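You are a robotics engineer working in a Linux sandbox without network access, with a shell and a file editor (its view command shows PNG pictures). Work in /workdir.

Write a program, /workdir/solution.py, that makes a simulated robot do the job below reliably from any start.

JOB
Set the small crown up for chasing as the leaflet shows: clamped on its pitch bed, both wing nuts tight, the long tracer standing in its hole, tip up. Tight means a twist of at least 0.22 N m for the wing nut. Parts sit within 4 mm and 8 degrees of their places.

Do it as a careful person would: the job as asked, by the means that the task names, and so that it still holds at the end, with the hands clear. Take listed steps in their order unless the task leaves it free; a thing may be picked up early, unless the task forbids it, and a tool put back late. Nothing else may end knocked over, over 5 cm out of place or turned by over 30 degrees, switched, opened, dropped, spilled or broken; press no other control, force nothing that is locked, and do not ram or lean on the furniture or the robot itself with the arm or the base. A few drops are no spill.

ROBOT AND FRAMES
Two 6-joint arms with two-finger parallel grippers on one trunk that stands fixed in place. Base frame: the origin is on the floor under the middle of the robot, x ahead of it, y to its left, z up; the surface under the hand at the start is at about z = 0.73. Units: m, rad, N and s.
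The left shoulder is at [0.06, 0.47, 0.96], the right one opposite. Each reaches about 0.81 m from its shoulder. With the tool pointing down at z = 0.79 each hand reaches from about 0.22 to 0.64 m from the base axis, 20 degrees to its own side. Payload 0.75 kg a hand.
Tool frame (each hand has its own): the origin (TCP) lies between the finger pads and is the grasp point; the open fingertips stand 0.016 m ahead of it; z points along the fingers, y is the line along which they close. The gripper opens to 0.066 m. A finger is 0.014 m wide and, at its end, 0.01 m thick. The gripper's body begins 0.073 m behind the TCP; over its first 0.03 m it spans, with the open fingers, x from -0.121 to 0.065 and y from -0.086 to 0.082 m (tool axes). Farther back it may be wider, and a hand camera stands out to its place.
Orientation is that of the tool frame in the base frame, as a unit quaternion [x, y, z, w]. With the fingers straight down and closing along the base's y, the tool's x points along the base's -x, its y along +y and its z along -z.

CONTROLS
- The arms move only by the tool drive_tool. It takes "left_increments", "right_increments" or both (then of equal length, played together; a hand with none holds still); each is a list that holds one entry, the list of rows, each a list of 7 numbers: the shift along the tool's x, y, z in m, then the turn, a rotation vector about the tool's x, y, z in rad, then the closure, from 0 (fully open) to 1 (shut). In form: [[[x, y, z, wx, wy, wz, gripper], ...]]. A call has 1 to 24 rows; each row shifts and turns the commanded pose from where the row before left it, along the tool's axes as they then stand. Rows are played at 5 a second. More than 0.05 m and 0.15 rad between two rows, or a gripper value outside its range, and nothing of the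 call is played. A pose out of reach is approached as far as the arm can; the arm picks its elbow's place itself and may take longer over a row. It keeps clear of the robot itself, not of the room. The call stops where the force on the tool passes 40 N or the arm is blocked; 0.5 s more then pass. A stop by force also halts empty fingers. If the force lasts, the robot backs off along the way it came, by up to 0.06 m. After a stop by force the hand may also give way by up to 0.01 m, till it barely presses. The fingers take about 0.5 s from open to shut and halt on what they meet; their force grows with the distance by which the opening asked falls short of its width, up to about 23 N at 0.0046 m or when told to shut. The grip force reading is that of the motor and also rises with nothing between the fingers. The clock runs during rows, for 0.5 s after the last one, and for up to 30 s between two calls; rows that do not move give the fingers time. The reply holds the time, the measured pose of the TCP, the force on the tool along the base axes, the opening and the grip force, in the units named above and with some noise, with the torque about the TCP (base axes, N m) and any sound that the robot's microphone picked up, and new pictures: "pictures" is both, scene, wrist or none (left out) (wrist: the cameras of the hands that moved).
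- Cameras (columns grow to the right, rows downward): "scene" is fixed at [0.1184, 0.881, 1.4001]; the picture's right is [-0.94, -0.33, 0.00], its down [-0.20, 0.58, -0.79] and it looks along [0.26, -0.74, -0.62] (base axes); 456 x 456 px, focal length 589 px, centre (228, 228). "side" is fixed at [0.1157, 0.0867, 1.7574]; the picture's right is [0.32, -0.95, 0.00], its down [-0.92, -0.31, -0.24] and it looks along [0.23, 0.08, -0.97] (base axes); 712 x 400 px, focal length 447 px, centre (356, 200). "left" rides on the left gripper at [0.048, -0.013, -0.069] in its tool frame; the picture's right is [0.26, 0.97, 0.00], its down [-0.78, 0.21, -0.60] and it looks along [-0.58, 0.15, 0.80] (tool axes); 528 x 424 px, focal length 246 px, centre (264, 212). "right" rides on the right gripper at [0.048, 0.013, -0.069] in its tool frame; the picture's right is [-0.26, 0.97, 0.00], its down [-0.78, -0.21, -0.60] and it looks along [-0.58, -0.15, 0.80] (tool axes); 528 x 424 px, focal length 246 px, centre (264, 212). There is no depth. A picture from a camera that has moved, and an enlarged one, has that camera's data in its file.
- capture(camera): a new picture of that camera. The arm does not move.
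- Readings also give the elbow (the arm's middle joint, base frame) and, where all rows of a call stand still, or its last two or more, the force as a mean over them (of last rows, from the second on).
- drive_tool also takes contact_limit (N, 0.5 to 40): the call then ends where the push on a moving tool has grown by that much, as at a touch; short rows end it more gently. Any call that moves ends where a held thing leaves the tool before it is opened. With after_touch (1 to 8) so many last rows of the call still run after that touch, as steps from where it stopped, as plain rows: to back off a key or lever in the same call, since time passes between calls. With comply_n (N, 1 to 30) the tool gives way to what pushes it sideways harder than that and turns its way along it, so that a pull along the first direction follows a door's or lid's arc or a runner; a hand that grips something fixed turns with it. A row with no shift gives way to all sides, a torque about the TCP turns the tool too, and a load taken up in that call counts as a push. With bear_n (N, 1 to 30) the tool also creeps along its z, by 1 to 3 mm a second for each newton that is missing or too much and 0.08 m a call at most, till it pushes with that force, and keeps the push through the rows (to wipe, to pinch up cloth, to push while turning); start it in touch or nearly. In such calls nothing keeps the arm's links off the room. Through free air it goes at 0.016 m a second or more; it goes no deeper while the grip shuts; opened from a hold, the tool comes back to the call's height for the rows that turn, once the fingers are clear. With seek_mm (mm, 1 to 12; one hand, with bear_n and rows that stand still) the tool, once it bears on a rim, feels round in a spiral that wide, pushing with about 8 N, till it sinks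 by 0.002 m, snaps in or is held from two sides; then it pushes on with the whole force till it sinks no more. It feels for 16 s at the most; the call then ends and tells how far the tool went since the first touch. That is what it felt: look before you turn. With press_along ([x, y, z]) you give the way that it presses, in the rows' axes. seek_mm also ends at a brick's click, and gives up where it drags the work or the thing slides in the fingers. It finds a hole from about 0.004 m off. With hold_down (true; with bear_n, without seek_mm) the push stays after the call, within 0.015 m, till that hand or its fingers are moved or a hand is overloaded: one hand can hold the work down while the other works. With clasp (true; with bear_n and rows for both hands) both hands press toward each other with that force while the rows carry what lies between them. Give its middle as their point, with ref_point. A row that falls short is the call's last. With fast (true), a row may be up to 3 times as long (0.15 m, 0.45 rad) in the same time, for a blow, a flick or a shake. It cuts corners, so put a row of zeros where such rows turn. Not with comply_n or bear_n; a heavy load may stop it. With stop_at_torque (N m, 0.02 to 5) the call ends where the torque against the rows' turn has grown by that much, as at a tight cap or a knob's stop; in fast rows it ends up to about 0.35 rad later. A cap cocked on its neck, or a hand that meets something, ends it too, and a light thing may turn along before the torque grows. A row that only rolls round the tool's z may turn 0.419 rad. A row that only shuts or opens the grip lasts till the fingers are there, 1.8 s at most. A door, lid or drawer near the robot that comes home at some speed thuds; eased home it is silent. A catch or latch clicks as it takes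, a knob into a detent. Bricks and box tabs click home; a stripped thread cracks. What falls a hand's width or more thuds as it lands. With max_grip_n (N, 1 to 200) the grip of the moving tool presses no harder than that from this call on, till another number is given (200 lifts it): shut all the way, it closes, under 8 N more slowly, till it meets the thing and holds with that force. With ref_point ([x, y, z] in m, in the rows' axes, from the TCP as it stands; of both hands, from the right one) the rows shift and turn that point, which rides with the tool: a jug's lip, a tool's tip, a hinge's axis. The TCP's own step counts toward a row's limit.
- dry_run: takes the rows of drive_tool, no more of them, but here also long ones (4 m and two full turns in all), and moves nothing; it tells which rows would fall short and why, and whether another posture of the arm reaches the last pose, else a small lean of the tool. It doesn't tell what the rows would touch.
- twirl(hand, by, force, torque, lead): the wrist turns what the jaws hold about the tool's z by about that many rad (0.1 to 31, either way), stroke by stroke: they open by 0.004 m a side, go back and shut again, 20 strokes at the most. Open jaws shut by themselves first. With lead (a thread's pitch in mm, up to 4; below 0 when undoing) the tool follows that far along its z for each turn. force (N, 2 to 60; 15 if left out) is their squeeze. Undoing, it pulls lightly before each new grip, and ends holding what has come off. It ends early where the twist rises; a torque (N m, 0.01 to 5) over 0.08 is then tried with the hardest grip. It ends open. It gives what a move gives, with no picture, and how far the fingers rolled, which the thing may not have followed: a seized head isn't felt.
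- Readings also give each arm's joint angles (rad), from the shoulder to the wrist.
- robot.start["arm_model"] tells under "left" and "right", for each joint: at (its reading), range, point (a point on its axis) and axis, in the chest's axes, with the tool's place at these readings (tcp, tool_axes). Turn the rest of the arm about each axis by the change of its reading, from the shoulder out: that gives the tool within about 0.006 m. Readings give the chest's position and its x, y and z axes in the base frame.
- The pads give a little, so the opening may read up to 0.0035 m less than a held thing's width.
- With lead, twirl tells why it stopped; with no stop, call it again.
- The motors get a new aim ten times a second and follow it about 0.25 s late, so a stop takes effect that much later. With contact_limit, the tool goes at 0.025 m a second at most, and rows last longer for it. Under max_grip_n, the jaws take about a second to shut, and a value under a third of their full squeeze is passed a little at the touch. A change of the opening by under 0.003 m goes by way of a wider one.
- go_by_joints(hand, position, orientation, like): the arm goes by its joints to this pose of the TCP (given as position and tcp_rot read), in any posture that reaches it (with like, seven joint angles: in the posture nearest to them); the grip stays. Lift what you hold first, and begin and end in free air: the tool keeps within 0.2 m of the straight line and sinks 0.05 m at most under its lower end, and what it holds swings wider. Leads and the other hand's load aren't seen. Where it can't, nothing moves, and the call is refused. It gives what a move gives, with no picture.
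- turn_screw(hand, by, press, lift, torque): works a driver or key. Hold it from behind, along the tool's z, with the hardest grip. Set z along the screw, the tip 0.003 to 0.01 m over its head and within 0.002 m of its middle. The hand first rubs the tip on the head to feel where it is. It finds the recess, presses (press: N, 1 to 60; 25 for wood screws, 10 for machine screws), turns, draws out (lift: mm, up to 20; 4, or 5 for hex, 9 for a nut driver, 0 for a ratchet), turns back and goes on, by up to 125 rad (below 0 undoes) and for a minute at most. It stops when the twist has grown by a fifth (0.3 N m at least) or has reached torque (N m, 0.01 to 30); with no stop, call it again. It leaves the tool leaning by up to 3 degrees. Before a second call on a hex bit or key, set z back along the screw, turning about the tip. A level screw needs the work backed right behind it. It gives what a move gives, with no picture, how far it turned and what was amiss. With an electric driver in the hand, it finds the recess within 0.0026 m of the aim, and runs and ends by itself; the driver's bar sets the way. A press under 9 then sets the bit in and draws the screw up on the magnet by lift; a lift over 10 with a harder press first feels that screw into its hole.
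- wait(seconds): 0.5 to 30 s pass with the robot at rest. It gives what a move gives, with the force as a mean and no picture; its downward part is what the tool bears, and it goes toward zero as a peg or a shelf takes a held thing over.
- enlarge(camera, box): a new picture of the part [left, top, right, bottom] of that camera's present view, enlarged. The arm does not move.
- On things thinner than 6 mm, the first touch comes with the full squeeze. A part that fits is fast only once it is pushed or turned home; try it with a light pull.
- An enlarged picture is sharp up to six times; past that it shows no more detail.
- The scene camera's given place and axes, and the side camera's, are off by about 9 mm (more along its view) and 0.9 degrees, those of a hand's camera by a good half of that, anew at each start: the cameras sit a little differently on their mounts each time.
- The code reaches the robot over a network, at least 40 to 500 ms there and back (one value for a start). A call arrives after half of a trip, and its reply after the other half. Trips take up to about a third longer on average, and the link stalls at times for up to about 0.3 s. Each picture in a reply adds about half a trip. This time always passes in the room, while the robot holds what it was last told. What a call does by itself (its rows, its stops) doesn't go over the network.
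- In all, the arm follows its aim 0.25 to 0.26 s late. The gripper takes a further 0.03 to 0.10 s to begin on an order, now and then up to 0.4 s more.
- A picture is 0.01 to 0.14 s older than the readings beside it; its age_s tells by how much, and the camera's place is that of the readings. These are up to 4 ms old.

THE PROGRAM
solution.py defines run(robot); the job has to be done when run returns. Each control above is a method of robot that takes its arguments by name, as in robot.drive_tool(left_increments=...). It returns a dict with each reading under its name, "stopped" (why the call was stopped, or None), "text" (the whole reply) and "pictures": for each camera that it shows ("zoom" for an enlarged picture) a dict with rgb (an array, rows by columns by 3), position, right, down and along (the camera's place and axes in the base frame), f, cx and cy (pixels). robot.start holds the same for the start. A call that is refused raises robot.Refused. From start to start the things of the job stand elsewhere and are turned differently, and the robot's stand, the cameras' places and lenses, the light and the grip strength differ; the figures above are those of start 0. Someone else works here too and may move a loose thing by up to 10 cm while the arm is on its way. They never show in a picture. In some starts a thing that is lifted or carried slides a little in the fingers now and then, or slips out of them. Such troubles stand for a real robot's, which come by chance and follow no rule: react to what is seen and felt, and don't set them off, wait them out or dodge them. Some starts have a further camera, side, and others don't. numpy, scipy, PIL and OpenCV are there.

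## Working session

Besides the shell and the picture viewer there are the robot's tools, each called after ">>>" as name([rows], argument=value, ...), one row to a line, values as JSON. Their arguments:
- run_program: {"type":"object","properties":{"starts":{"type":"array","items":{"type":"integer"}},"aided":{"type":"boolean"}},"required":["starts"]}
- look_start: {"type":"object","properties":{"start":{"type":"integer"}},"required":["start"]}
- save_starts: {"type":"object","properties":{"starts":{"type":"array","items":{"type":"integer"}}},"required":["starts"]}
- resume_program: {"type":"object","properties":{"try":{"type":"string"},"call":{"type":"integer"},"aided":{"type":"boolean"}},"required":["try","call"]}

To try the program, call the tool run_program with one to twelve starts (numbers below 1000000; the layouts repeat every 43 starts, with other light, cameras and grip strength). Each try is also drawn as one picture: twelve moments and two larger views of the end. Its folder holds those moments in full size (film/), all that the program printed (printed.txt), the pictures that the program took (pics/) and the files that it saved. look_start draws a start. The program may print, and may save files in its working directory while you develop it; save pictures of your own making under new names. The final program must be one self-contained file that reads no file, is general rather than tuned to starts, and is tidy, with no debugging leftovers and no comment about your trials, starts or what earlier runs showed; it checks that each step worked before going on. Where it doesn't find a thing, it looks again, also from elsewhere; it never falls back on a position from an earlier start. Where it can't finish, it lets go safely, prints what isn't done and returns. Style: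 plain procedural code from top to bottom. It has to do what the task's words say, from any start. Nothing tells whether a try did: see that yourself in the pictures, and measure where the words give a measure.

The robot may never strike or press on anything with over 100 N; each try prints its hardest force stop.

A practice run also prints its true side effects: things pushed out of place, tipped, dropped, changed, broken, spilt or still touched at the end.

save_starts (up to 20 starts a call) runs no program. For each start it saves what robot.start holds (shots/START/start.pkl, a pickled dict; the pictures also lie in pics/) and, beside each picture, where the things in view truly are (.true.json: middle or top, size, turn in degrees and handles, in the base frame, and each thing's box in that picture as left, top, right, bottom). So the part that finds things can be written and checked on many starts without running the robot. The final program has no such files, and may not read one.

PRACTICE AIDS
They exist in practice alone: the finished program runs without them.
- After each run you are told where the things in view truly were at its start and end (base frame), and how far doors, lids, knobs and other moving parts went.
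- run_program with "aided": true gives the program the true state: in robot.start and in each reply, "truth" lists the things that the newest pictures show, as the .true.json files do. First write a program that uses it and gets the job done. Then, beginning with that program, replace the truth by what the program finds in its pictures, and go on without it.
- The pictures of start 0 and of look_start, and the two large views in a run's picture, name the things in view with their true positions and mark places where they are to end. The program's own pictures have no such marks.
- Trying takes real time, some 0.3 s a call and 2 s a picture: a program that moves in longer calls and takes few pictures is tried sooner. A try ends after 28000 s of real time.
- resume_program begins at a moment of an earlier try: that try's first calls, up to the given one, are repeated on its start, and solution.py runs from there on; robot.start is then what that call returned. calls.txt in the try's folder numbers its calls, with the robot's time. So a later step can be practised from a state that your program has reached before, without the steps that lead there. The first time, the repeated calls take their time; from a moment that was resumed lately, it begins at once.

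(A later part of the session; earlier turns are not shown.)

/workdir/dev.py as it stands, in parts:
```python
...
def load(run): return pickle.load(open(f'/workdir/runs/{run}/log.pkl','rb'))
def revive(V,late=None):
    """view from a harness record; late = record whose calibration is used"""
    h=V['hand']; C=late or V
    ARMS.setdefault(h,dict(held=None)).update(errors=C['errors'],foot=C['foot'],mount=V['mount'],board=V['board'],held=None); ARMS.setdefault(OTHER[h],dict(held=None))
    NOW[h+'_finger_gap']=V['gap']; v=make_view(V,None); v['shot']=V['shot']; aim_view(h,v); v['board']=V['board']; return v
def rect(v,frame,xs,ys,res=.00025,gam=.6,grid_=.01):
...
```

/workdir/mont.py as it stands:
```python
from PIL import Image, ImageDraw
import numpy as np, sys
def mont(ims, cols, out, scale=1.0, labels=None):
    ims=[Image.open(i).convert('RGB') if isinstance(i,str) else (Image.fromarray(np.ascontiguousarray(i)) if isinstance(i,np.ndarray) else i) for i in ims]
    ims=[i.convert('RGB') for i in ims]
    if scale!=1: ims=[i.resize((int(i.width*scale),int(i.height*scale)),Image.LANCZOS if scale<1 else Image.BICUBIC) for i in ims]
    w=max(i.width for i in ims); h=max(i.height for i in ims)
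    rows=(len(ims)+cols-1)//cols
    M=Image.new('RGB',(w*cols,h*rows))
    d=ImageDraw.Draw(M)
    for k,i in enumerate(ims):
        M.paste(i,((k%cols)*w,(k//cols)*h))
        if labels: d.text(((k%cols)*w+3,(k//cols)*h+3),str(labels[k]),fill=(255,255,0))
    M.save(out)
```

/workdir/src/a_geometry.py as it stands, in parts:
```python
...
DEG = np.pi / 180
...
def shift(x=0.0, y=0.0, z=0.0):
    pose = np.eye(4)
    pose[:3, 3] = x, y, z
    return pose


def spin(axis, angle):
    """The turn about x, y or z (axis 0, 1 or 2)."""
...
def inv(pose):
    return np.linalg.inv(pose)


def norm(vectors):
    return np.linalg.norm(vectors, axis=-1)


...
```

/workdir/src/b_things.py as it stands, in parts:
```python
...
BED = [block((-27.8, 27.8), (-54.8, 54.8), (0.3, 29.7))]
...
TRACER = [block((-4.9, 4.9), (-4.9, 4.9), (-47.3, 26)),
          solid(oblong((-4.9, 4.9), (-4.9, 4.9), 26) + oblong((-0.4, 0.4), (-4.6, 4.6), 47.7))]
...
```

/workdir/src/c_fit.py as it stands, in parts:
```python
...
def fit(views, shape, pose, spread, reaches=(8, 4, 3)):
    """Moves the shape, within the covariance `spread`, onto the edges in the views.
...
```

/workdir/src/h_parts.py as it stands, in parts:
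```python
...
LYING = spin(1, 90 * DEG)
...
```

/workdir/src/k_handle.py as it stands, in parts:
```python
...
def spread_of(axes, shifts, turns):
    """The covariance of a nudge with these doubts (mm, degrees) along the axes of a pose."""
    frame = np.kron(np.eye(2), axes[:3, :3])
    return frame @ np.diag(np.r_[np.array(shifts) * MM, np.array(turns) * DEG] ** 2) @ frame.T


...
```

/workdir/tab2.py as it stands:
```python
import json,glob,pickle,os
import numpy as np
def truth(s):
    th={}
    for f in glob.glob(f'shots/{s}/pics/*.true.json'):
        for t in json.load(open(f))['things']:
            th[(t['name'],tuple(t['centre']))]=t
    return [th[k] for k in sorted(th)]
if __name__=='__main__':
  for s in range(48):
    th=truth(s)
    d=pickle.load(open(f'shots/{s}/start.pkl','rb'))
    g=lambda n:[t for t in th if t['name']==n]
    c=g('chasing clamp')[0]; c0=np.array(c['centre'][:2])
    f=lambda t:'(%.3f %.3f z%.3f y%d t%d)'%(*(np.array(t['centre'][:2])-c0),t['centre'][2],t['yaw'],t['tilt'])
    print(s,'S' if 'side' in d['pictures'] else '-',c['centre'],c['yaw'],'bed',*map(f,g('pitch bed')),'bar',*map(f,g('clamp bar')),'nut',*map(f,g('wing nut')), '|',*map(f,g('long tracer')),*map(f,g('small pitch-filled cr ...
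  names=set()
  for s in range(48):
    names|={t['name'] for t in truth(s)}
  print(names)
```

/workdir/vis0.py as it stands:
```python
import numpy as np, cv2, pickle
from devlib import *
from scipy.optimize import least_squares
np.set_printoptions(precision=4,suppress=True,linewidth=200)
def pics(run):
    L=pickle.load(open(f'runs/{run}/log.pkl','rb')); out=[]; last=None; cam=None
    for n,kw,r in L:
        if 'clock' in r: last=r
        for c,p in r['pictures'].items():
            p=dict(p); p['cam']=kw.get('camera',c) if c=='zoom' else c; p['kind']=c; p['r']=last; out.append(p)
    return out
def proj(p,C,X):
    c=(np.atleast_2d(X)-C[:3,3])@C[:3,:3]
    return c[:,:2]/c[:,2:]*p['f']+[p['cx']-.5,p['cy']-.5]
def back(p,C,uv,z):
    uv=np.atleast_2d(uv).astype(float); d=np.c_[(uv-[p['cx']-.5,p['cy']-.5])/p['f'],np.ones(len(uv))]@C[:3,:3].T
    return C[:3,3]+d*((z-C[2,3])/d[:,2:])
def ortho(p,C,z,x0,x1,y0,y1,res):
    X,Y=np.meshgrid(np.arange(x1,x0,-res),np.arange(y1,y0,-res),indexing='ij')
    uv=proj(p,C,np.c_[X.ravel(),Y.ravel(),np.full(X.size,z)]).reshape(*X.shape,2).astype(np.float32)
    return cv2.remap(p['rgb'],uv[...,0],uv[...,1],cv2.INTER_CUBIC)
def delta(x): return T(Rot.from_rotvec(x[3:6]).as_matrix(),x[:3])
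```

>>> run_program(starts=[0,14,18,19,25,34,36,37,1,17,20,33], aided=true)

```text
start 0: the program ran to its end; ended at 98 s after 60 calls; force stops 0; side effects: none; picture: runs/029_start0/film.png
truly, at the start (base frame, m): pitch bed middle [0.523, 0.241, 0.76], turned -58.0 degrees; small pitch-filled crown middle [0.327, 0.447, 0.78], turned 0.0 degrees; clamp bar middle [0.496, 0.005, 0.756], turned -126.0 degrees; long tracer middle [0.5, -0.083, 0.764], turned -90.0 degrees; wing nut middle [0.328, -0.031, 0.756], turned -20.0 degrees; wing nut middle [0.585, -0.097, 0.756], turned 4.0 degrees; chasing clamp middle [0.367, 0.202, 0.807], turned -90.0 degrees; grey work board middle [0.402, 0.202, 0.747], turned -90.0 degrees
truly, at the end (base frame, m): pitch bed middle [0.523, 0.241, 0.76], turned -58.0 degrees; small pitch-filled crown middle [0.327, 0.447, 0.78], turned 0.0 degrees; clamp bar middle [0.496, 0.005, 0.756], turned -126.0 degrees; long tracer middle [0.5, -0.083, 0.764], turned -90.0 degrees; wing nut middle [0.328, -0.031, 0.756], turned -20.0 degrees; wing nut middle [0.585, -0.097, 0.756], turned 4.0 degrees; leaflet middle [0.728, 0.111, 0.863], turned -89.0 degrees; grey work board middle [0.402, 0.202, 0.747], turned -90.0 degrees; chasing clamp middle [0.367, 0.202, 0.807], turned -90.0 degrees; blue name plate middle [0.367, 0.705, 0.766], turned -90.0 degrees; red name plate middle [0.415, 0.705, 0.766], turned -90.0 degrees; yellow name plate middle [0.463, 0.705, 0.766], turned -90.0 degrees; plate block middle [0.415, 0.705, 0.74], turned -90.0 degrees
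base True
left True 7 [ 39.  -4.   9.  31. -23.  36.  -0.  -3.  -8.  12.   1.  -2.  19.  25.   0.   0.  -0.]
right True 7 [-22.  -1.  -2.  87. -23. -50.  -4.  -5.   1.   4.  -1.  -3.  16. -20.   2.   0.   0.]
[]
CK seen call 60 t 97.3

start 14: the program ran to its end; ended at 93 s after 60 calls; force stops 0; side effects: none; picture: runs/029_start14/film.png
truly, at the start (base frame, m): pitch bed middle [0.533, 0.158, 0.76], turned -95.0 degrees; small pitch-filled crown middle [0.327, 0.447, 0.78], turned 0.0 degrees; clamp bar middle [0.41, -0.026, 0.756], turned -94.0 degrees; long tracer middle [0.5, -0.083, 0.764], turned -90.0 degrees; wing nut middle [0.294, -0.052, 0.756], turned -105.0 degrees; wing nut middle [0.323, -0.179, 0.741], turned 26.0 degrees; chasing clamp middle [0.367, 0.202, 0.807], turned -90.0 degrees; grey work board middle [0.402, 0.202, 0.747], turned -90.0 degrees; leaflet middle [0.721, 0.132, 0.863], turned -93.0 degrees
truly, at the end (base frame, m): pitch bed middle [0.533, 0.158, 0.76], turned -95.0 degrees; small pitch-filled crown middle [0.327, 0.447, 0.78], turned 0.0 degrees; clamp bar middle [0.41, -0.026, 0.756], turned -94.0 degrees; long tracer middle [0.5, -0.083, 0.764], turned -90.0 degrees; wing nut middle [0.294, -0.052, 0.756], turned -105.0 degrees; wing nut middle [0.323, -0.179, 0.741], turned 26.0 degrees; leaflet middle [0.721, 0.132, 0.863], turned -93.0 degrees; grey work board middle [0.402, 0.202, 0.747], turned -90.0 degrees; chasing clamp middle [0.367, 0.202, 0.807], turned -90.0 degrees; blue name plate middle [0.367, 0.705, 0.766], turned -90.0 degrees; red name plate middle [0.415, 0.705, 0.766], turned -90.0 degrees; yellow name plate middle [0.463, 0.705, 0.766], turned -90.0 degrees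; plate block middle [0.415, 0.705, 0.74], turned -90.0 degrees
base True
left True 7 [ 35.  -1.   1.  67. -17. -14.   1.  -1.  -0.   4.  -0.   1.  24.  45.   1.  -0.   0.]
right True 7 [-29.  -2.   4.  83.  14. -38.   3.   3.  -2.  -3.   5.   1.  21.  -1.   1.   0.  -0.]
[]
CK seen call 60 t 93.1

start 18: the program ran to its end; ended at 102 s after 60 calls; force stops 0; side effects: none; picture: runs/029_start18/film.png
truly, at the start (base frame, m): pitch bed middle [0.513, 0.147, 0.76], turned 97.0 degrees; small pitch-filled crown middle [0.377, 0.197, 0.78], turned 0.0 degrees; clamp bar middle [0.521, -0.257, 0.752], turned 125.0 degrees; long tracer middle [0.55, -0.333, 0.764], turned -90.0 degrees; wing nut middle [0.364, -0.295, 0.756], turned 152.0 degrees; wing nut middle [0.386, -0.447, 0.738], turned -3.0 degrees; chasing clamp middle [0.417, -0.048, 0.807], turned -90.0 degrees; grey work board middle [0.452, -0.048, 0.747], turned -90.0 degrees; leaflet middle [0.767, -0.025, 0.863], turned -86.0 degrees
truly, at the end (base frame, m): pitch bed middle [0.513, 0.147, 0.76], turned 97.0 degrees; small pitch-filled crown middle [0.377, 0.197, 0.78], turned 0.0 degrees; clamp bar middle [0.521, -0.257, 0.752], turned 125.0 degrees; long tracer middle [0.55, -0.333, 0.764], turned -90.0 degrees; wing nut middle [0.364, -0.295, 0.756], turned 152.0 degrees; wing nut middle [0.386, -0.447, 0.738], turned -3.0 degrees; blue name plate middle [0.417, 0.455, 0.766], turned -90.0 degrees; red name plate middle [0.465, 0.455, 0.766], turned -90.0 degrees; grey work board middle [0.452, -0.048, 0.747], turned -90.0 degrees; chasing clamp middle [0.417, -0.048, 0.807], turned -90.0 degrees; yellow name plate middle [0.513, 0.455, 0.766], turned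 -90.0 degrees; plate block middle [0.465, 0.455, 0.74], turned -90.0 degrees; leaflet middle [0.767, -0.025, 0.863], turned -86.0 degrees; blue checked cloth middle [0.504, 0.631, 0.747]; divider middle [0.665, 0.428, 0.768], turned -90.0 degrees; divider middle [0.665, 0.472, 0.768], turned -90.0 degrees
base True
left True 7 [-14.   1.  -4.  46.  -8.  -4.   1.   0.   3.   1.  -4.  -2.  11.  20.   1.  -0.   0.]
right True 7 [-63.  -1.  -1.  33.  22. -40.   1.   2.  -8.   4.  -1.  -4.  -6.  20.  -0.  -0.  -0.]
[]
CK seen call 60 t 101.6

start 19: the program ran to its end; ended at 108 s after 60 calls; force stops 0; side effects: none; picture: runs/029_start19/film.png
truly, at the start (base frame, m): pitch bed middle [0.522, 0.246, 0.76], turned 41.0 degrees; small pitch-filled crown middle [0.327, 0.247, 0.78], turned 0.0 degrees; clamp bar middle [0.367, -0.263, 0.756], turned 141.0 degrees; long tracer middle [0.5, -0.283, 0.764], turned -90.0 degrees; wing nut middle [0.506, -0.159, 0.756], turned 81.0 degrees; wing nut middle [0.373, -0.387, 0.738], turned 35.0 degrees; chasing clamp middle [0.367, 0.002, 0.807], turned -90.0 degrees; grey work board middle [0.402, 0.002, 0.747], turned -90.0 degrees
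truly, at the end (base frame, m): pitch bed middle [0.522, 0.246, 0.76], turned 41.0 degrees; small pitch-filled crown middle [0.327, 0.247, 0.78], turned 0.0 degrees; clamp bar middle [0.367, -0.263, 0.756], turned 141.0 degrees; long tracer middle [0.5, -0.283, 0.764], turned -90.0 degrees; wing nut middle [0.506, -0.159, 0.756], turned 81.0 degrees; wing nut middle [0.373, -0.387, 0.738], turned 35.0 degrees; blue name plate middle [0.367, 0.505, 0.766], turned -90.0 degrees; leaflet middle [0.714, -0.048, 0.863], turned -90.0 degrees; red name plate middle [0.415, 0.505, 0.766], turned -90.0 degrees; grey work board middle [0.402, 0.002, 0.747], turned -90.0 degrees; chasing clamp middle [0.367, 0.002, 0.807], turned -90.0 degrees; yellow name plate middle [0.463, 0.505, 0.766], turned -90.0 degrees; plate block middle [0.415, 0.505, 0.74], turned -90.0 degrees; divider middle [0.615, 0.478, 0.768], turned -90.0 degrees; blue checked cloth middle [0.454, 0.681, 0.747]; divider middle [0.615, 0.522, 0.768], turned -90.0 degrees
base True
left True 7 [ 15.   8.  -3. -73. -22.   9.  -1.  -1.  -6.  -1.   2.   1. -29.  -9.  -0.   1.  -1.]
right True 7 [ 77.  -2.   4.  58. -22.  51.  -3.  -0.  -2.   4.  -6.  -1.  52. -41.  -1.  -0.  -0.]
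[]
CK seen call 60 t 107.3

start 25: the program ran to its end; ended at 103 s after 60 calls; force stops 0; side effects: none; picture: runs/029_start25/film.png
truly, at the start (base frame, m): pitch bed middle [0.535, 0.238, 0.76], turned -151.0 degrees; small pitch-filled crown middle [0.377, 0.197, 0.78], turned 0.0 degrees; clamp bar middle [0.545, -0.161, 0.752], turned 1.0 degrees; long tracer middle [0.55, -0.333, 0.764], turned -90.0 degrees; wing nut middle [0.313, -0.219, 0.756], turned -90.0 degrees; wing nut middle [0.379, -0.446, 0.738], turned -3.0 degrees; chasing clamp middle [0.417, -0.048, 0.807], turned -90.0 degrees; grey work board middle [0.452, -0.048, 0.747], turned -90.0 degrees; blue name plate middle [0.417, 0.455, 0.766], turned -90.0 degrees
truly, at the end (base frame, m): pitch bed middle [0.535, 0.238, 0.76], turned -151.0 degrees; small pitch-filled crown middle [0.377, 0.197, 0.78], turned 0.0 degrees; clamp bar middle [0.545, -0.161, 0.752], turned 1.0 degrees; long tracer middle [0.55, -0.333, 0.764], turned -90.0 degrees; wing nut middle [0.313, -0.219, 0.756], turned -90.0 degrees; wing nut middle [0.379, -0.446, 0.738], turned -3.0 degrees; blue name plate middle [0.417, 0.455, 0.766], turned -90.0 degrees; red name plate middle [0.465, 0.455, 0.766], turned -90.0 degrees; grey work board middle [0.452, -0.048, 0.747], turned -90.0 degrees; chasing clamp middle [0.417, -0.048, 0.807], turned -90.0 degrees; yellow name plate middle [0.513, 0.455, 0.766], turned -90.0 degrees; plate block middle [0.465, 0.455, 0.74], turned -90.0 degrees; leaflet middle [0.769, -0.039, 0.863], turned -87.0 degrees; blue checked cloth middle [0.504, 0.631, 0.747]; divider middle [0.665, 0.428, 0.768], turned -90.0 degrees; divider middle [0.665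, 0.472, 0.768], turned -90.0 degrees
base True
left True 7 [  2.   1.  -5.  12. -27. -19.  -2.  -2.  -1.  -5.  -5.  -2.  -1.  22.   0.  -0.   0.]
right True 7 [ -2.  -1.   0. -10. -16.  -4.  -1.   6.   6.   2.   2.   2. -12.  -5.  -2.  -0.  -0.]
[]
CK seen call 60 t 102.8

start 34: the program ran to its end; ended at 89 s after 60 calls; force stops 0; side effects: none; picture: runs/029_start34/film.png
truly, at the start (base frame, m): pitch bed middle [0.479, 0.186, 0.76], turned -84.0 degrees; small pitch-filled crown middle [0.327, 0.147, 0.78], turned 0.0 degrees; clamp bar middle [0.382, -0.365, 0.756], turned 150.0 degrees; long tracer middle [0.5, -0.383, 0.764], turned -90.0 degrees; wing nut middle [0.471, -0.484, 0.738], turned 7.0 degrees; wing nut middle [0.519, -0.32, 0.756], turned -4.0 degrees; chasing clamp middle [0.367, -0.098, 0.807], turned -90.0 degrees; grey work board middle [0.402, -0.098, 0.747], turned -90.0 degrees; leaflet middle [0.713, -0.107, 0.863], turned -87.0 degrees; blue name plate middle [0.367, 0.405, 0.766], turned -90.0 degrees; red name plate middle [0.415, 0.405, 0.766], turned -90.0 degrees
truly, at the end (base frame, m): pitch bed middle [0.479, 0.186, 0.76], turned -84.0 degrees; small pitch-filled crown middle [0.327, 0.147, 0.78], turned 0.0 degrees; clamp bar middle [0.382, -0.365, 0.756], turned 150.0 degrees; long tracer middle [0.5, -0.383, 0.764], turned -90.0 degrees; wing nut middle [0.471, -0.484, 0.738], turned 7.0 degrees; wing nut middle [0.519, -0.32, 0.756], turned -4.0 degrees; blue name plate middle [0.367, 0.405, 0.766], turned -90.0 degrees; red name plate middle [0.415, 0.405, 0.766], turned -90.0 degrees; yellow name plate middle [0.463, 0.405, 0.766], turned -90.0 degrees; grey work board middle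 [0.402, -0.098, 0.747], turned -90.0 degrees; plate block middle [0.415, 0.405, 0.74], turned -90.0 degrees; chasing clamp middle [0.367, -0.098, 0.807], turned -90.0 degrees; leaflet middle [0.713, -0.107, 0.863], turned -87.0 degrees; blue checked cloth middle [0.454, 0.581, 0.747]; divider middle [0.615, 0.422, 0.768], turned -90.0 degrees; divider middle [0.615, 0.378, 0.768], turned -90.0 degrees
base True
left True 7 [  34.    8.   -0. -128.   -3.  -15.    2.    1.   -6.    5.   -6.   -4.  -35.  -20.   -0.    1.   -0.]
right True 7 [ 58.  -0.   7. -38.  -3.  42.   3.   1. -11. -12.  -1.   1.  12.   1.  -1.  -0.  -0.]
[]
CK seen call 60 t 88.7

start 36: the program ran to its end; ended at 127 s after 64 calls; force stops 0; side effects: none; picture: runs/029_start36/film.png
truly, at the start (base frame, m): pitch bed middle [0.453, 0.276, 0.76], turned 61.0 degrees; small pitch-filled crown middle [0.327, 0.247, 0.78], turned 0.0 degrees; clamp bar middle [0.469, -0.178, 0.758], turned 79.0 degrees; long tracer middle [0.5, -0.283, 0.764], turned -90.0 degrees; wing nut middle [0.493, -0.367, 0.756], turned -112.0 degrees; wing nut middle [0.502, 0.019, 0.756], turned 156.0 degrees; chasing clamp middle [0.367, 0.002, 0.807], turned -90.0 degrees; grey work board middle [0.402, 0.002, 0.747], turned -90.0 degrees; leaflet middle [0.724, 0.003, 0.863], turned -89.0 degrees; red name plate middle [0.415, 0.505, 0.766], turned -90.0 degrees; blue name plate middle [0.367, 0.505, 0.766], turned -90.0 degrees; yellow name plate middle [0.463, 0.505, 0.766], turned -90.0 degrees; plate block middle [0.415, 0.505, 0.74], turned -90.0 degrees
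truly, at the end (base frame, m): pitch bed middle [0.453, 0.276, 0.76], turned 61.0 degrees; small pitch-filled crown middle [0.327, 0.247, 0.78], turned 0.0 degrees; clamp bar middle [0.469, -0.178, 0.758], turned 79.0 degrees; long tracer middle [0.5, -0.283, 0.764], turned -90.0 degrees; wing nut middle [0.493, -0.367, 0.756], turned -112.0 degrees; wing nut middle [0.502, 0.019, 0.756], turned 156.0 degrees; blue name plate middle [0.367, 0.505, 0.766], turned -90.0 degrees; red name plate middle [0.415, 0.505, 0.766], turned -90.0 degrees; grey work board middle [0.402, 0.002, 0.747], turned -90.0 degrees; yellow name plate middle [0.463, 0.505, 0.766], turned -90.0 degrees; chasing clamp middle [0.367, 0.002, 0.807], turned -90.0 degrees; plate block middle [0.415, 0.505, 0.74], turned -90.0 degrees; leaflet middle [0.724, 0.003, 0.863], turned -89.0 degrees; divider middle [0.615, 0.478, 0.768], turned -90.0 degrees; divider middle [0.615, 0.522, 0.768], turned -90.0 degrees; slotted block middle [0.615, 0.5, 0.74], turned -90.0 degrees
base True
left True 7 [-41.  18. -11. -98.  18. -63.  -3.   4.  -2.   1.  -4.   2. -53. -39.   0.   2.  -1.]
right True 7 [-14.  -0.   1.  26.  -2.   1.   1.  -1.  -2.  -6.  -5.  -4.   4.   0.  -2.  -0.  -0.]
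[]
CK seen call 64 t 126.1

start 37: the program ran to its end; ended at 119 s after 63 calls; force stops 0; side effects: none; picture: runs/029_start37/film.png
truly, at the start (base frame, m): pitch bed middle [0.602, 0.362, 0.76], turned 34.0 degrees; small pitch-filled crown middle [0.427, 0.297, 0.78], turned 0.0 degrees; clamp bar middle [0.439, -0.216, 0.757], turned -174.0 degrees; long tracer middle [0.6, -0.233, 0.764], turned -90.0 degrees; wing nut middle [0.519, -0.218, 0.756], turned -121.0 degrees; wing nut middle [0.576, -0.285, 0.756], turned 162.0 degrees; chasing clamp middle [0.467, 0.052, 0.807], turned -90.0 degrees; grey work board middle [0.502, 0.052, 0.747], turned -90.0 degrees
truly, at the end (base frame, m): pitch bed middle [0.602, 0.362, 0.76], turned 35.0 degrees; small pitch-filled crown middle [0.427, 0.297, 0.78], turned 0.0 degrees; clamp bar middle [0.439, -0.216, 0.757], turned -174.0 degrees; long tracer middle [0.6, -0.233, 0.764], turned -90.0 degrees; wing nut middle [0.588, -0.164, 0.756], turned -91.0 degrees; wing nut middle [0.576, -0.285, 0.756], turned 162.0 degrees; leaflet middle [0.818, -0.025, 0.863], turned -91.0 degrees; grey work board middle [0.502, 0.052, 0.747], turned -90.0 degrees; chasing clamp middle [0.467, 0.052, 0.807], turned -90.0 degrees; blue name plate middle [0.467, 0.555, 0.766], turned -90.0 degrees; red name plate middle [0.515, 0.555, 0.766], turned -90.0 degrees; plate block middle [0.515, 0.555, 0.74], turned -90.0 degrees; yellow name plate middle [0.563, 0.555, 0.766], turned -90.0 degrees
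base True
left True 7 [-92.  -0.   4. -40.   5. -77.  -2.   7.  -9.  -2.   0.   5. -50. -41.  -0.   0.  -0.]
right True 7 [  5.   3.  -3. -23.  21. -12.  -3.   5.  -3.  -6.   6.   4. -10.  11.  -2.  -0.  -0.]
[]
CK seen call 63 t 117.7

start 1: the program ran to its end; ended at 97 s after 60 calls; force stops 0; side effects: none; picture: runs/029_start1/film.png
truly, at the start (base frame, m): pitch bed middle [0.55, 0.204, 0.76], turned 110.0 degrees; small pitch-filled crown middle [0.327, 0.347, 0.78], turned 0.0 degrees; clamp bar middle [0.345, -0.14, 0.752], turned 46.0 degrees; long tracer middle [0.5, -0.183, 0.764], turned -90.0 degrees; wing nut middle [0.312, -0.05, 0.756], turned -2.0 degrees; wing nut middle [0.557, -0.022, 0.756], turned -36.0 degrees; chasing clamp middle [0.367, 0.102, 0.807], turned -90.0 degrees; grey work board middle [0.402, 0.102, 0.747], turned -90.0 degrees
truly, at the end (base frame, m): pitch bed middle [0.55, 0.204, 0.76], turned 110.0 degrees; small pitch-filled crown middle [0.327, 0.347, 0.78], turned 0.0 degrees; clamp bar middle [0.345, -0.14, 0.752], turned 46.0 degrees; long tracer middle [0.5, -0.183, 0.764], turned -90.0 degrees; wing nut middle [0.312, -0.05, 0.756], turned -2.0 degrees; wing nut middle [0.549, 0.038, 0.756], turned -12.0 degrees; grey work board middle [0.402, 0.102, 0.747], turned -90.0 degrees; chasing clamp middle [0.367, 0.102, 0.807], turned -90.0 degrees; leaflet middle [0.726, 0.084, 0.863], turned -90.0 degrees; blue name plate middle [0.367, 0.605, 0.766], turned -90.0 degrees; red name plate middle [0.415, 0.605, 0.766], turned -90.0 degrees; yellow name plate middle [0.463, 0.605, 0.766], turned -90.0 degrees; plate block middle [0.415, 0.605, 0.74], turned -90.0 degrees; divider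 middle [0.615, 0.578, 0.768], turned -90.0 degrees
base True
left True 7 [  9.   2.   0. -15.  34.  -5.   2.  -1. -10.   2.   5.   4.  16. -21.   1.   0.  -0.]
right True 7 [-32.   9.  -4. -78.  32. -47.   4.  -4.   1.  -0.   1.  -3. -39.  38.  -2.  -0.  -0.]
[]
CK seen call 60 t 96.5

start 17: the program ran to its end; ended at 96 s after 60 calls; force stops 0; side effects: none; picture: runs/029_start17/film.png
truly, at the start (base frame, m): pitch bed middle [0.536, 0.261, 0.76], turned 130.0 degrees; small pitch-filled crown middle [0.327, 0.247, 0.78], turned 0.0 degrees; clamp bar middle [0.477, -0.355, 0.752], turned -89.0 degrees; long tracer middle [0.5, -0.283, 0.764], turned -90.0 degrees; wing nut middle [0.552, -0.107, 0.756], turned 130.0 degrees; wing nut middle [0.312, -0.223, 0.756], turned -131.0 degrees; chasing clamp middle [0.367, 0.002, 0.807], turned -90.0 degrees; grey work board middle [0.402, 0.002, 0.747], turned -90.0 degrees; leaflet middle [0.705, -0.071, 0.863], turned -89.0 degrees
truly, at the end (base frame, m): pitch bed middle [0.536, 0.261, 0.76], turned 130.0 degrees; small pitch-filled crown middle [0.327, 0.247, 0.78], turned 0.0 degrees; clamp bar middle [0.477, -0.355, 0.752], turned -89.0 degrees; long tracer middle [0.5, -0.283, 0.764], turned -90.0 degrees; wing nut middle [0.552, -0.107, 0.756], turned 130.0 degrees; wing nut middle [0.312, -0.223, 0.756], turned -131.0 degrees; leaflet middle [0.705, -0.071, 0.863], turned -89.0 degrees; blue name plate middle [0.367, 0.505, 0.766], turned -90.0 degrees; grey work board middle [0.402, 0.002, 0.747], turned -90.0 degrees; red name plate middle [0.415, 0.505, 0.766], turned -90.0 degrees; chasing clamp middle [0.367, 0.002, 0.807], turned -90.0 degrees; yellow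 name plate middle [0.463, 0.505, 0.766], turned -90.0 degrees; plate block middle [0.415, 0.505, 0.74], turned -90.0 degrees; divider middle [0.615, 0.478, 0.768], turned -90.0 degrees; blue checked cloth middle [0.454, 0.681, 0.747]; divider middle [0.615, 0.522, 0.768], turned -90.0 degrees
base True
left True 7 [ 47.   2.  -6.  26. -31.  10.   0.  -1.   0.   8.  -3.  -3.  23.  38.  -0.  -0.   0.]
right True 7 [  9.  -1. -14.  26.   4. -48.  -4.  -2.  -5.  -8.  -5.  -6.  12.  -8.  -3.   0.   1.]
[]
CK seen call 60 t 95.8

start 20: the program ran to its end; ended at 101 s after 61 calls; force stops 0; side effects: none; picture: runs/029_start20/film.png
truly, at the start (base frame, m): pitch bed middle [0.581, 0.412, 0.76], turned 108.0 degrees; small pitch-filled crown middle [0.427, 0.347, 0.78], turned 0.0 degrees; clamp bar middle [0.456, -0.248, 0.752], turned 93.0 degrees; long tracer middle [0.6, -0.183, 0.764], turned -90.0 degrees; wing nut middle [0.609, -0.222, 0.756], turned -1.0 degrees; wing nut middle [0.357, -0.123, 0.756], turned 169.0 degrees; chasing clamp middle [0.467, 0.102, 0.807], turned -90.0 degrees; grey work board middle [0.502, 0.102, 0.747], turned -90.0 degrees
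truly, at the end (base frame, m): pitch bed middle [0.581, 0.412, 0.76], turned 108.0 degrees; small pitch-filled crown middle [0.427, 0.347, 0.78], turned 0.0 degrees; clamp bar middle [0.456, -0.248, 0.752], turned 93.0 degrees; long tracer middle [0.6, -0.183, 0.764], turned -90.0 degrees; wing nut middle [0.609, -0.222, 0.756], turned -1.0 degrees; wing nut middle [0.357, -0.123, 0.756], turned 169.0 degrees; grey work board middle [0.502, 0.102, 0.747], turned -90.0 degrees; chasing clamp middle [0.467, 0.102, 0.807], turned -90.0 degrees; leaflet middle [0.81, 0.058, 0.863], turned -93.0 degrees; blue name plate middle [0.467, 0.605, 0.766], turned -90.0 degrees; red name plate middle [0.515, 0.605, 0.766], turned -90.0 degrees; plate block middle [0.515, 0.605, 0.74], turned -90.0 degrees; yellow name plate middle [0.563, 0.605, 0.766], turned -90.0 degrees
base True
left True 7 [-53.  -1.  -3.  19.  22. -59.   5.   2.  -9.  -6.  -1.   2.  -6. -20.  -0.  -0.   0.]
right True 7 [ 94.  -3.  -5.  49.  14.  51.  -5.   0.  -4.  -7.   1.   4.  68. -47.  -2.   0.   0.]
[]
CK seen call 61 t 100.3

start 33: the program ran to its end; ended at 99 s after 60 calls; force stops 0; side effects: none; picture: runs/029_start33/film.png
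truly, at the start (base frame, m): pitch bed middle [0.527, 0.053, 0.76], turned 136.0 degrees; small pitch-filled crown middle [0.327, 0.197, 0.78], turned 0.0 degrees; clamp bar middle [0.522, -0.169, 0.752], turned 23.0 degrees; long tracer middle [0.5, -0.333, 0.764], turned -90.0 degrees; wing nut middle [0.399, -0.261, 0.756], turned 81.0 degrees; wing nut middle [0.509, -0.414, 0.756], turned 15.0 degrees; chasing clamp middle [0.367, -0.048, 0.807], turned -90.0 degrees; grey work board middle [0.402, -0.048, 0.747], turned -90.0 degrees; leaflet middle [0.72, -0.032, 0.863], turned -93.0 degrees
truly, at the end (base frame, m): pitch bed middle [0.514, 0.081, 0.76], turned 135.0 degrees; small pitch-filled crown middle [0.327, 0.197, 0.78], turned 0.0 degrees; clamp bar middle [0.522, -0.169, 0.752], turned 23.0 degrees; long tracer middle [0.5, -0.333, 0.764], turned -90.0 degrees; wing nut middle [0.399, -0.261, 0.756], turned 81.0 degrees; wing nut middle [0.509, -0.414, 0.756], turned 15.0 degrees; blue name plate middle [0.367, 0.455, 0.766], turned -90.0 degrees; red name plate middle [0.415, 0.455, 0.766], turned -90.0 degrees; yellow name plate middle [0.463, 0.455, 0.766], turned -90.0 degrees; plate block middle [0.415, 0.455, 0.74], turned -90.0 degrees; grey work board middle [0.402, -0.048, 0.747], turned -90.0 degrees; chasing clamp middle [0.367, -0.048, 0.807], turned -90.0 degrees; leaflet middle [0.72, -0.032, 0.863], turned -93.0 degrees; blue checked cloth middle [0.454, 0.631, 0.747]; divider middle [0.615, 0.428, 0.768], turned -90.0 degrees; divider middle [0.615, 0.472, 0.768], turned -90.0 degrees
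base True
left True 7 [ 58.   8.  -7. -20. -40.  32.   1.  -1.  -6.  -0.   4.   1.   9.  29.   1.   0.  -0.]
right True 7 [ 55.  -5.  -4.   8.  -0.  61.   4.   0.  -9.   3.   5.   7.  30. -21.  -3.   0.   1.]
[('pitch bed', [0.514, 0.081, 0.76])]
CK seen call 60 t 98.7
```

```bash
cd /workdir && python3 - <<'EOF'
import pickle,numpy as np
for run,name in (('029_start37','wing nut'),('029_start1','wing nut'),('029_start33','pitch bed'),('027_start0','clamp bar')):
    L,V=pickle.load(open(f'/workdir/runs/{run}/log.pkl','rb'))
    seen=[];prev=None
    for k,(c,a,r) in enumerate(L):
        if 'left_position' in r: prev,now=(now if k else r),r
        for x in r.get('truth') or []:
            if x['name']==name and not any(np.linalg.norm(np.array(x['centre'])-s)<.005 for s in seen):
                if k>0:
                    old=min(seen,key=lambda s:np.linalg.norm(s-x['centre']))
                    print(run,k+1,c,x['centre'],'from',old,[ [round(float(np.linalg.norm(np.array(q[h+'_position'])-old)),3) for q in (prev,now)] for h in ('left','right')])
                seen.append(np.array(x['centre']))
EOF
cat > an36.py <<'EOF'
from dev import *
ims=[];lab=[]
for s in sys.argv[2:]:
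    L,V=load('029_start'+s)
    for v in V:
        if v.get('tag') in sys.argv[1].split(','): ims.append(v['rgb']); lab.append(s)
mont(ims,4,'pics/m.png',.62,labels=lab)
EOF
python3 an36.py survey 0 19 34 37
```

```text
029_start37 55 drive_tool [0.537, -0.203, 0.756] from [ 0.519 -0.218  0.756] [[0.739, 0.74], [0.149, 0.07]]
029_start37 56 capture [0.561, -0.185, 0.756] from [ 0.537 -0.203  0.756] [[0.731, 0.731], [0.162, 0.075]]
029_start37 57 enlarge [0.588, -0.164, 0.756] from [ 0.561 -0.185  0.756] [[0.723, 0.723], [0.183, 0.09]]
029_start1 55 drive_tool [0.552, 0.009, 0.756] from [ 0.557 -0.022  0.756] [[0.592, 0.592], [0.259, 0.084]]
029_start1 56 capture [0.55, 0.028, 0.756] from [0.552 0.009 0.756] [[0.567, 0.567], [0.259, 0.098]]
029_start1 57 enlarge [0.549, 0.038, 0.756] from [0.55  0.028 0.756] [[0.552, 0.552], [0.262, 0.11]]
029_start33 45 drive_tool [0.514, 0.081, 0.76] from [0.527 0.053 0.76 ] [[0.104, 0.288], [0.6, 0.6]]
027_start0 18 drive_tool [0.515, -0.018, 0.752] from [0.496 0.005 0.756] [[0.545, 0.545], [0.264, 0.108]]
```

View /workdir/pics/m.png

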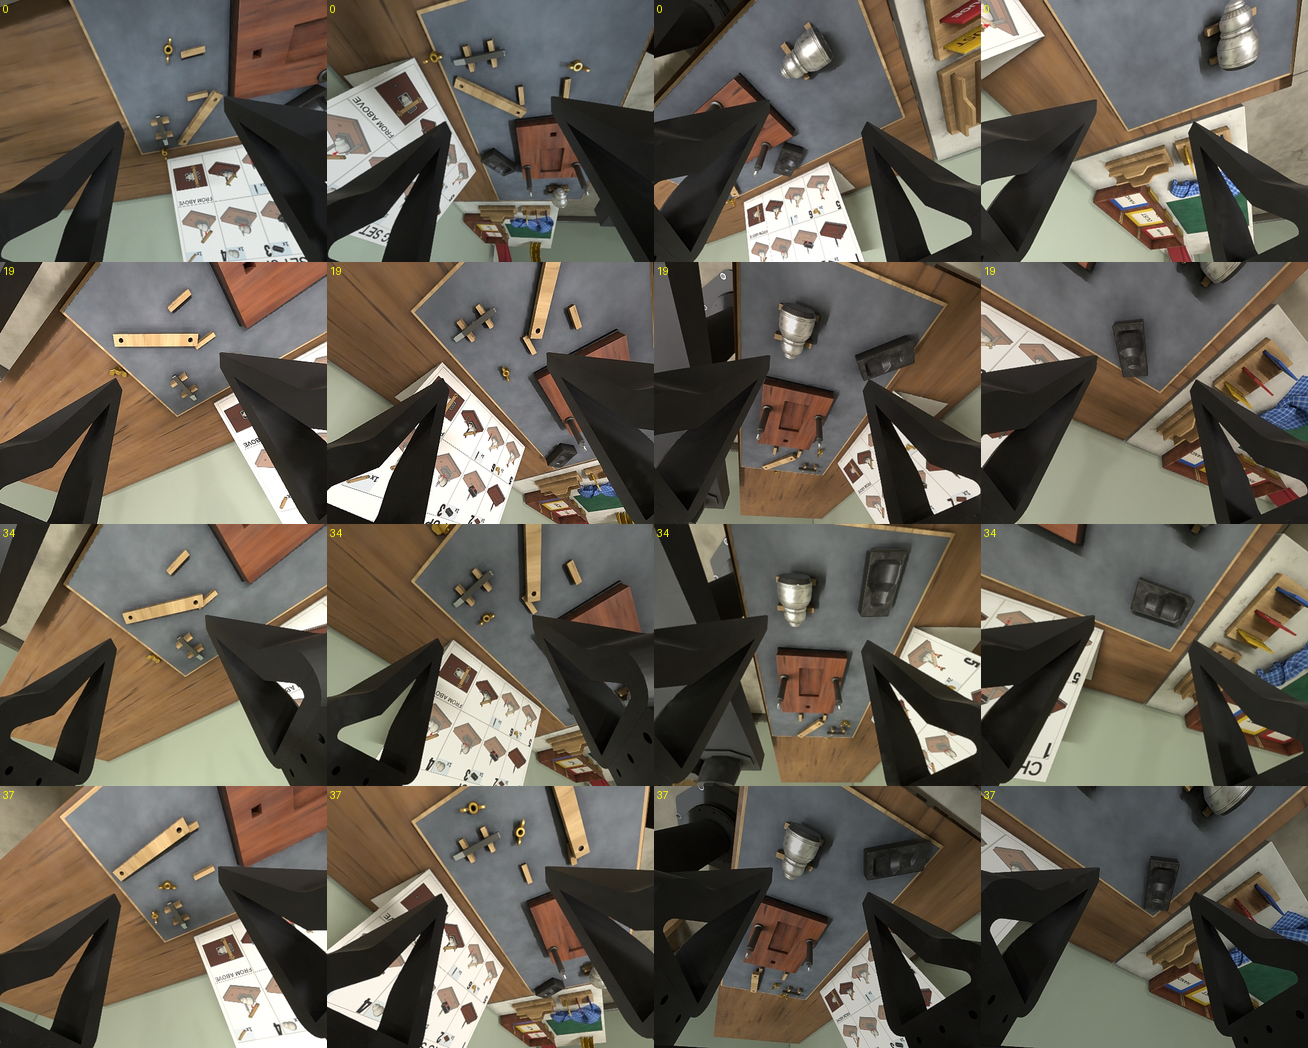

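```bash
cd /workdir && cat > an37.py <<'EOF'
from dev import *
from tab2 import truth
def tp(s,v,kind):
    c=[t for t in truth(s) if t['name']=='chasing clamp'][0]['centre']; out=[]
    for t in v['truth']:
        A=shift(*(np.array(t['centre'])-[c[0],c[1],.745])); y=t.get('yaw',0)*DEG
        if t['name']=='pitch bed' and kind=='bed': out.append(A@spin(2,y+90*DEG)@shift(z=-.015))
        if t['name']=='clamp bar' and kind=='bar': out.append(A@spin(2,y+90*DEG)@shift(z=-.004))
        if t['name']=='wing nut' and kind=='nut': out.append(A@spin(2,y)@spin(0,t.get('tilt',0)*DEG)@shift(z=-.011))
        if t['name']=='long tracer' and kind=='tracer': out.append(A@LYING)
        if t['name'].startswith('small pitch') and kind=='crown': out.append(A@spin(2,90*DEG)@LYING)
    return out
S=[0, 14, 18, 19, 25, 34, 36, 37, 1, 17, 20, 33]
if __name__=='__main__':
  ims=[];lab=[];im2=[]
  for s in S:
    L,V=load('029_start%d'%s)
    v=[v for v in V if v.get('tag','').startswith('bed')][-1]; w=revive(v)
    P=fit([w],BED,tp(s,v,'bed')[0],spread_of(np.eye(4),(3,3,1),(1,1,3)))[0]
    ims.append(rect(w,P@shift(z=.03),(-.036,.036),(-.064,.064),.0004,.5,0)); lab.append(s)
    v=[v for v in V if v.get('tag','').startswith('tracer')][-1]; w=revive(v)
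    P=fit([w],TRACER,tp(s,v,'tracer')[0],spread_of(np.eye(4),(3,3,1),(1,1,3)))[0]
    im2.append(rect(w,P@inv(LYING)@spin(2,-90*DEG)@shift(z=.004),(-.018,.018),(-.064,.064),.0004,.7,0))
  mont([np.vstack([a,b]) for a,b in zip(ims,im2)],4,'pics/m.png',1,labels=lab)
EOF
python3 an37.py
```

```text
(no output)
```

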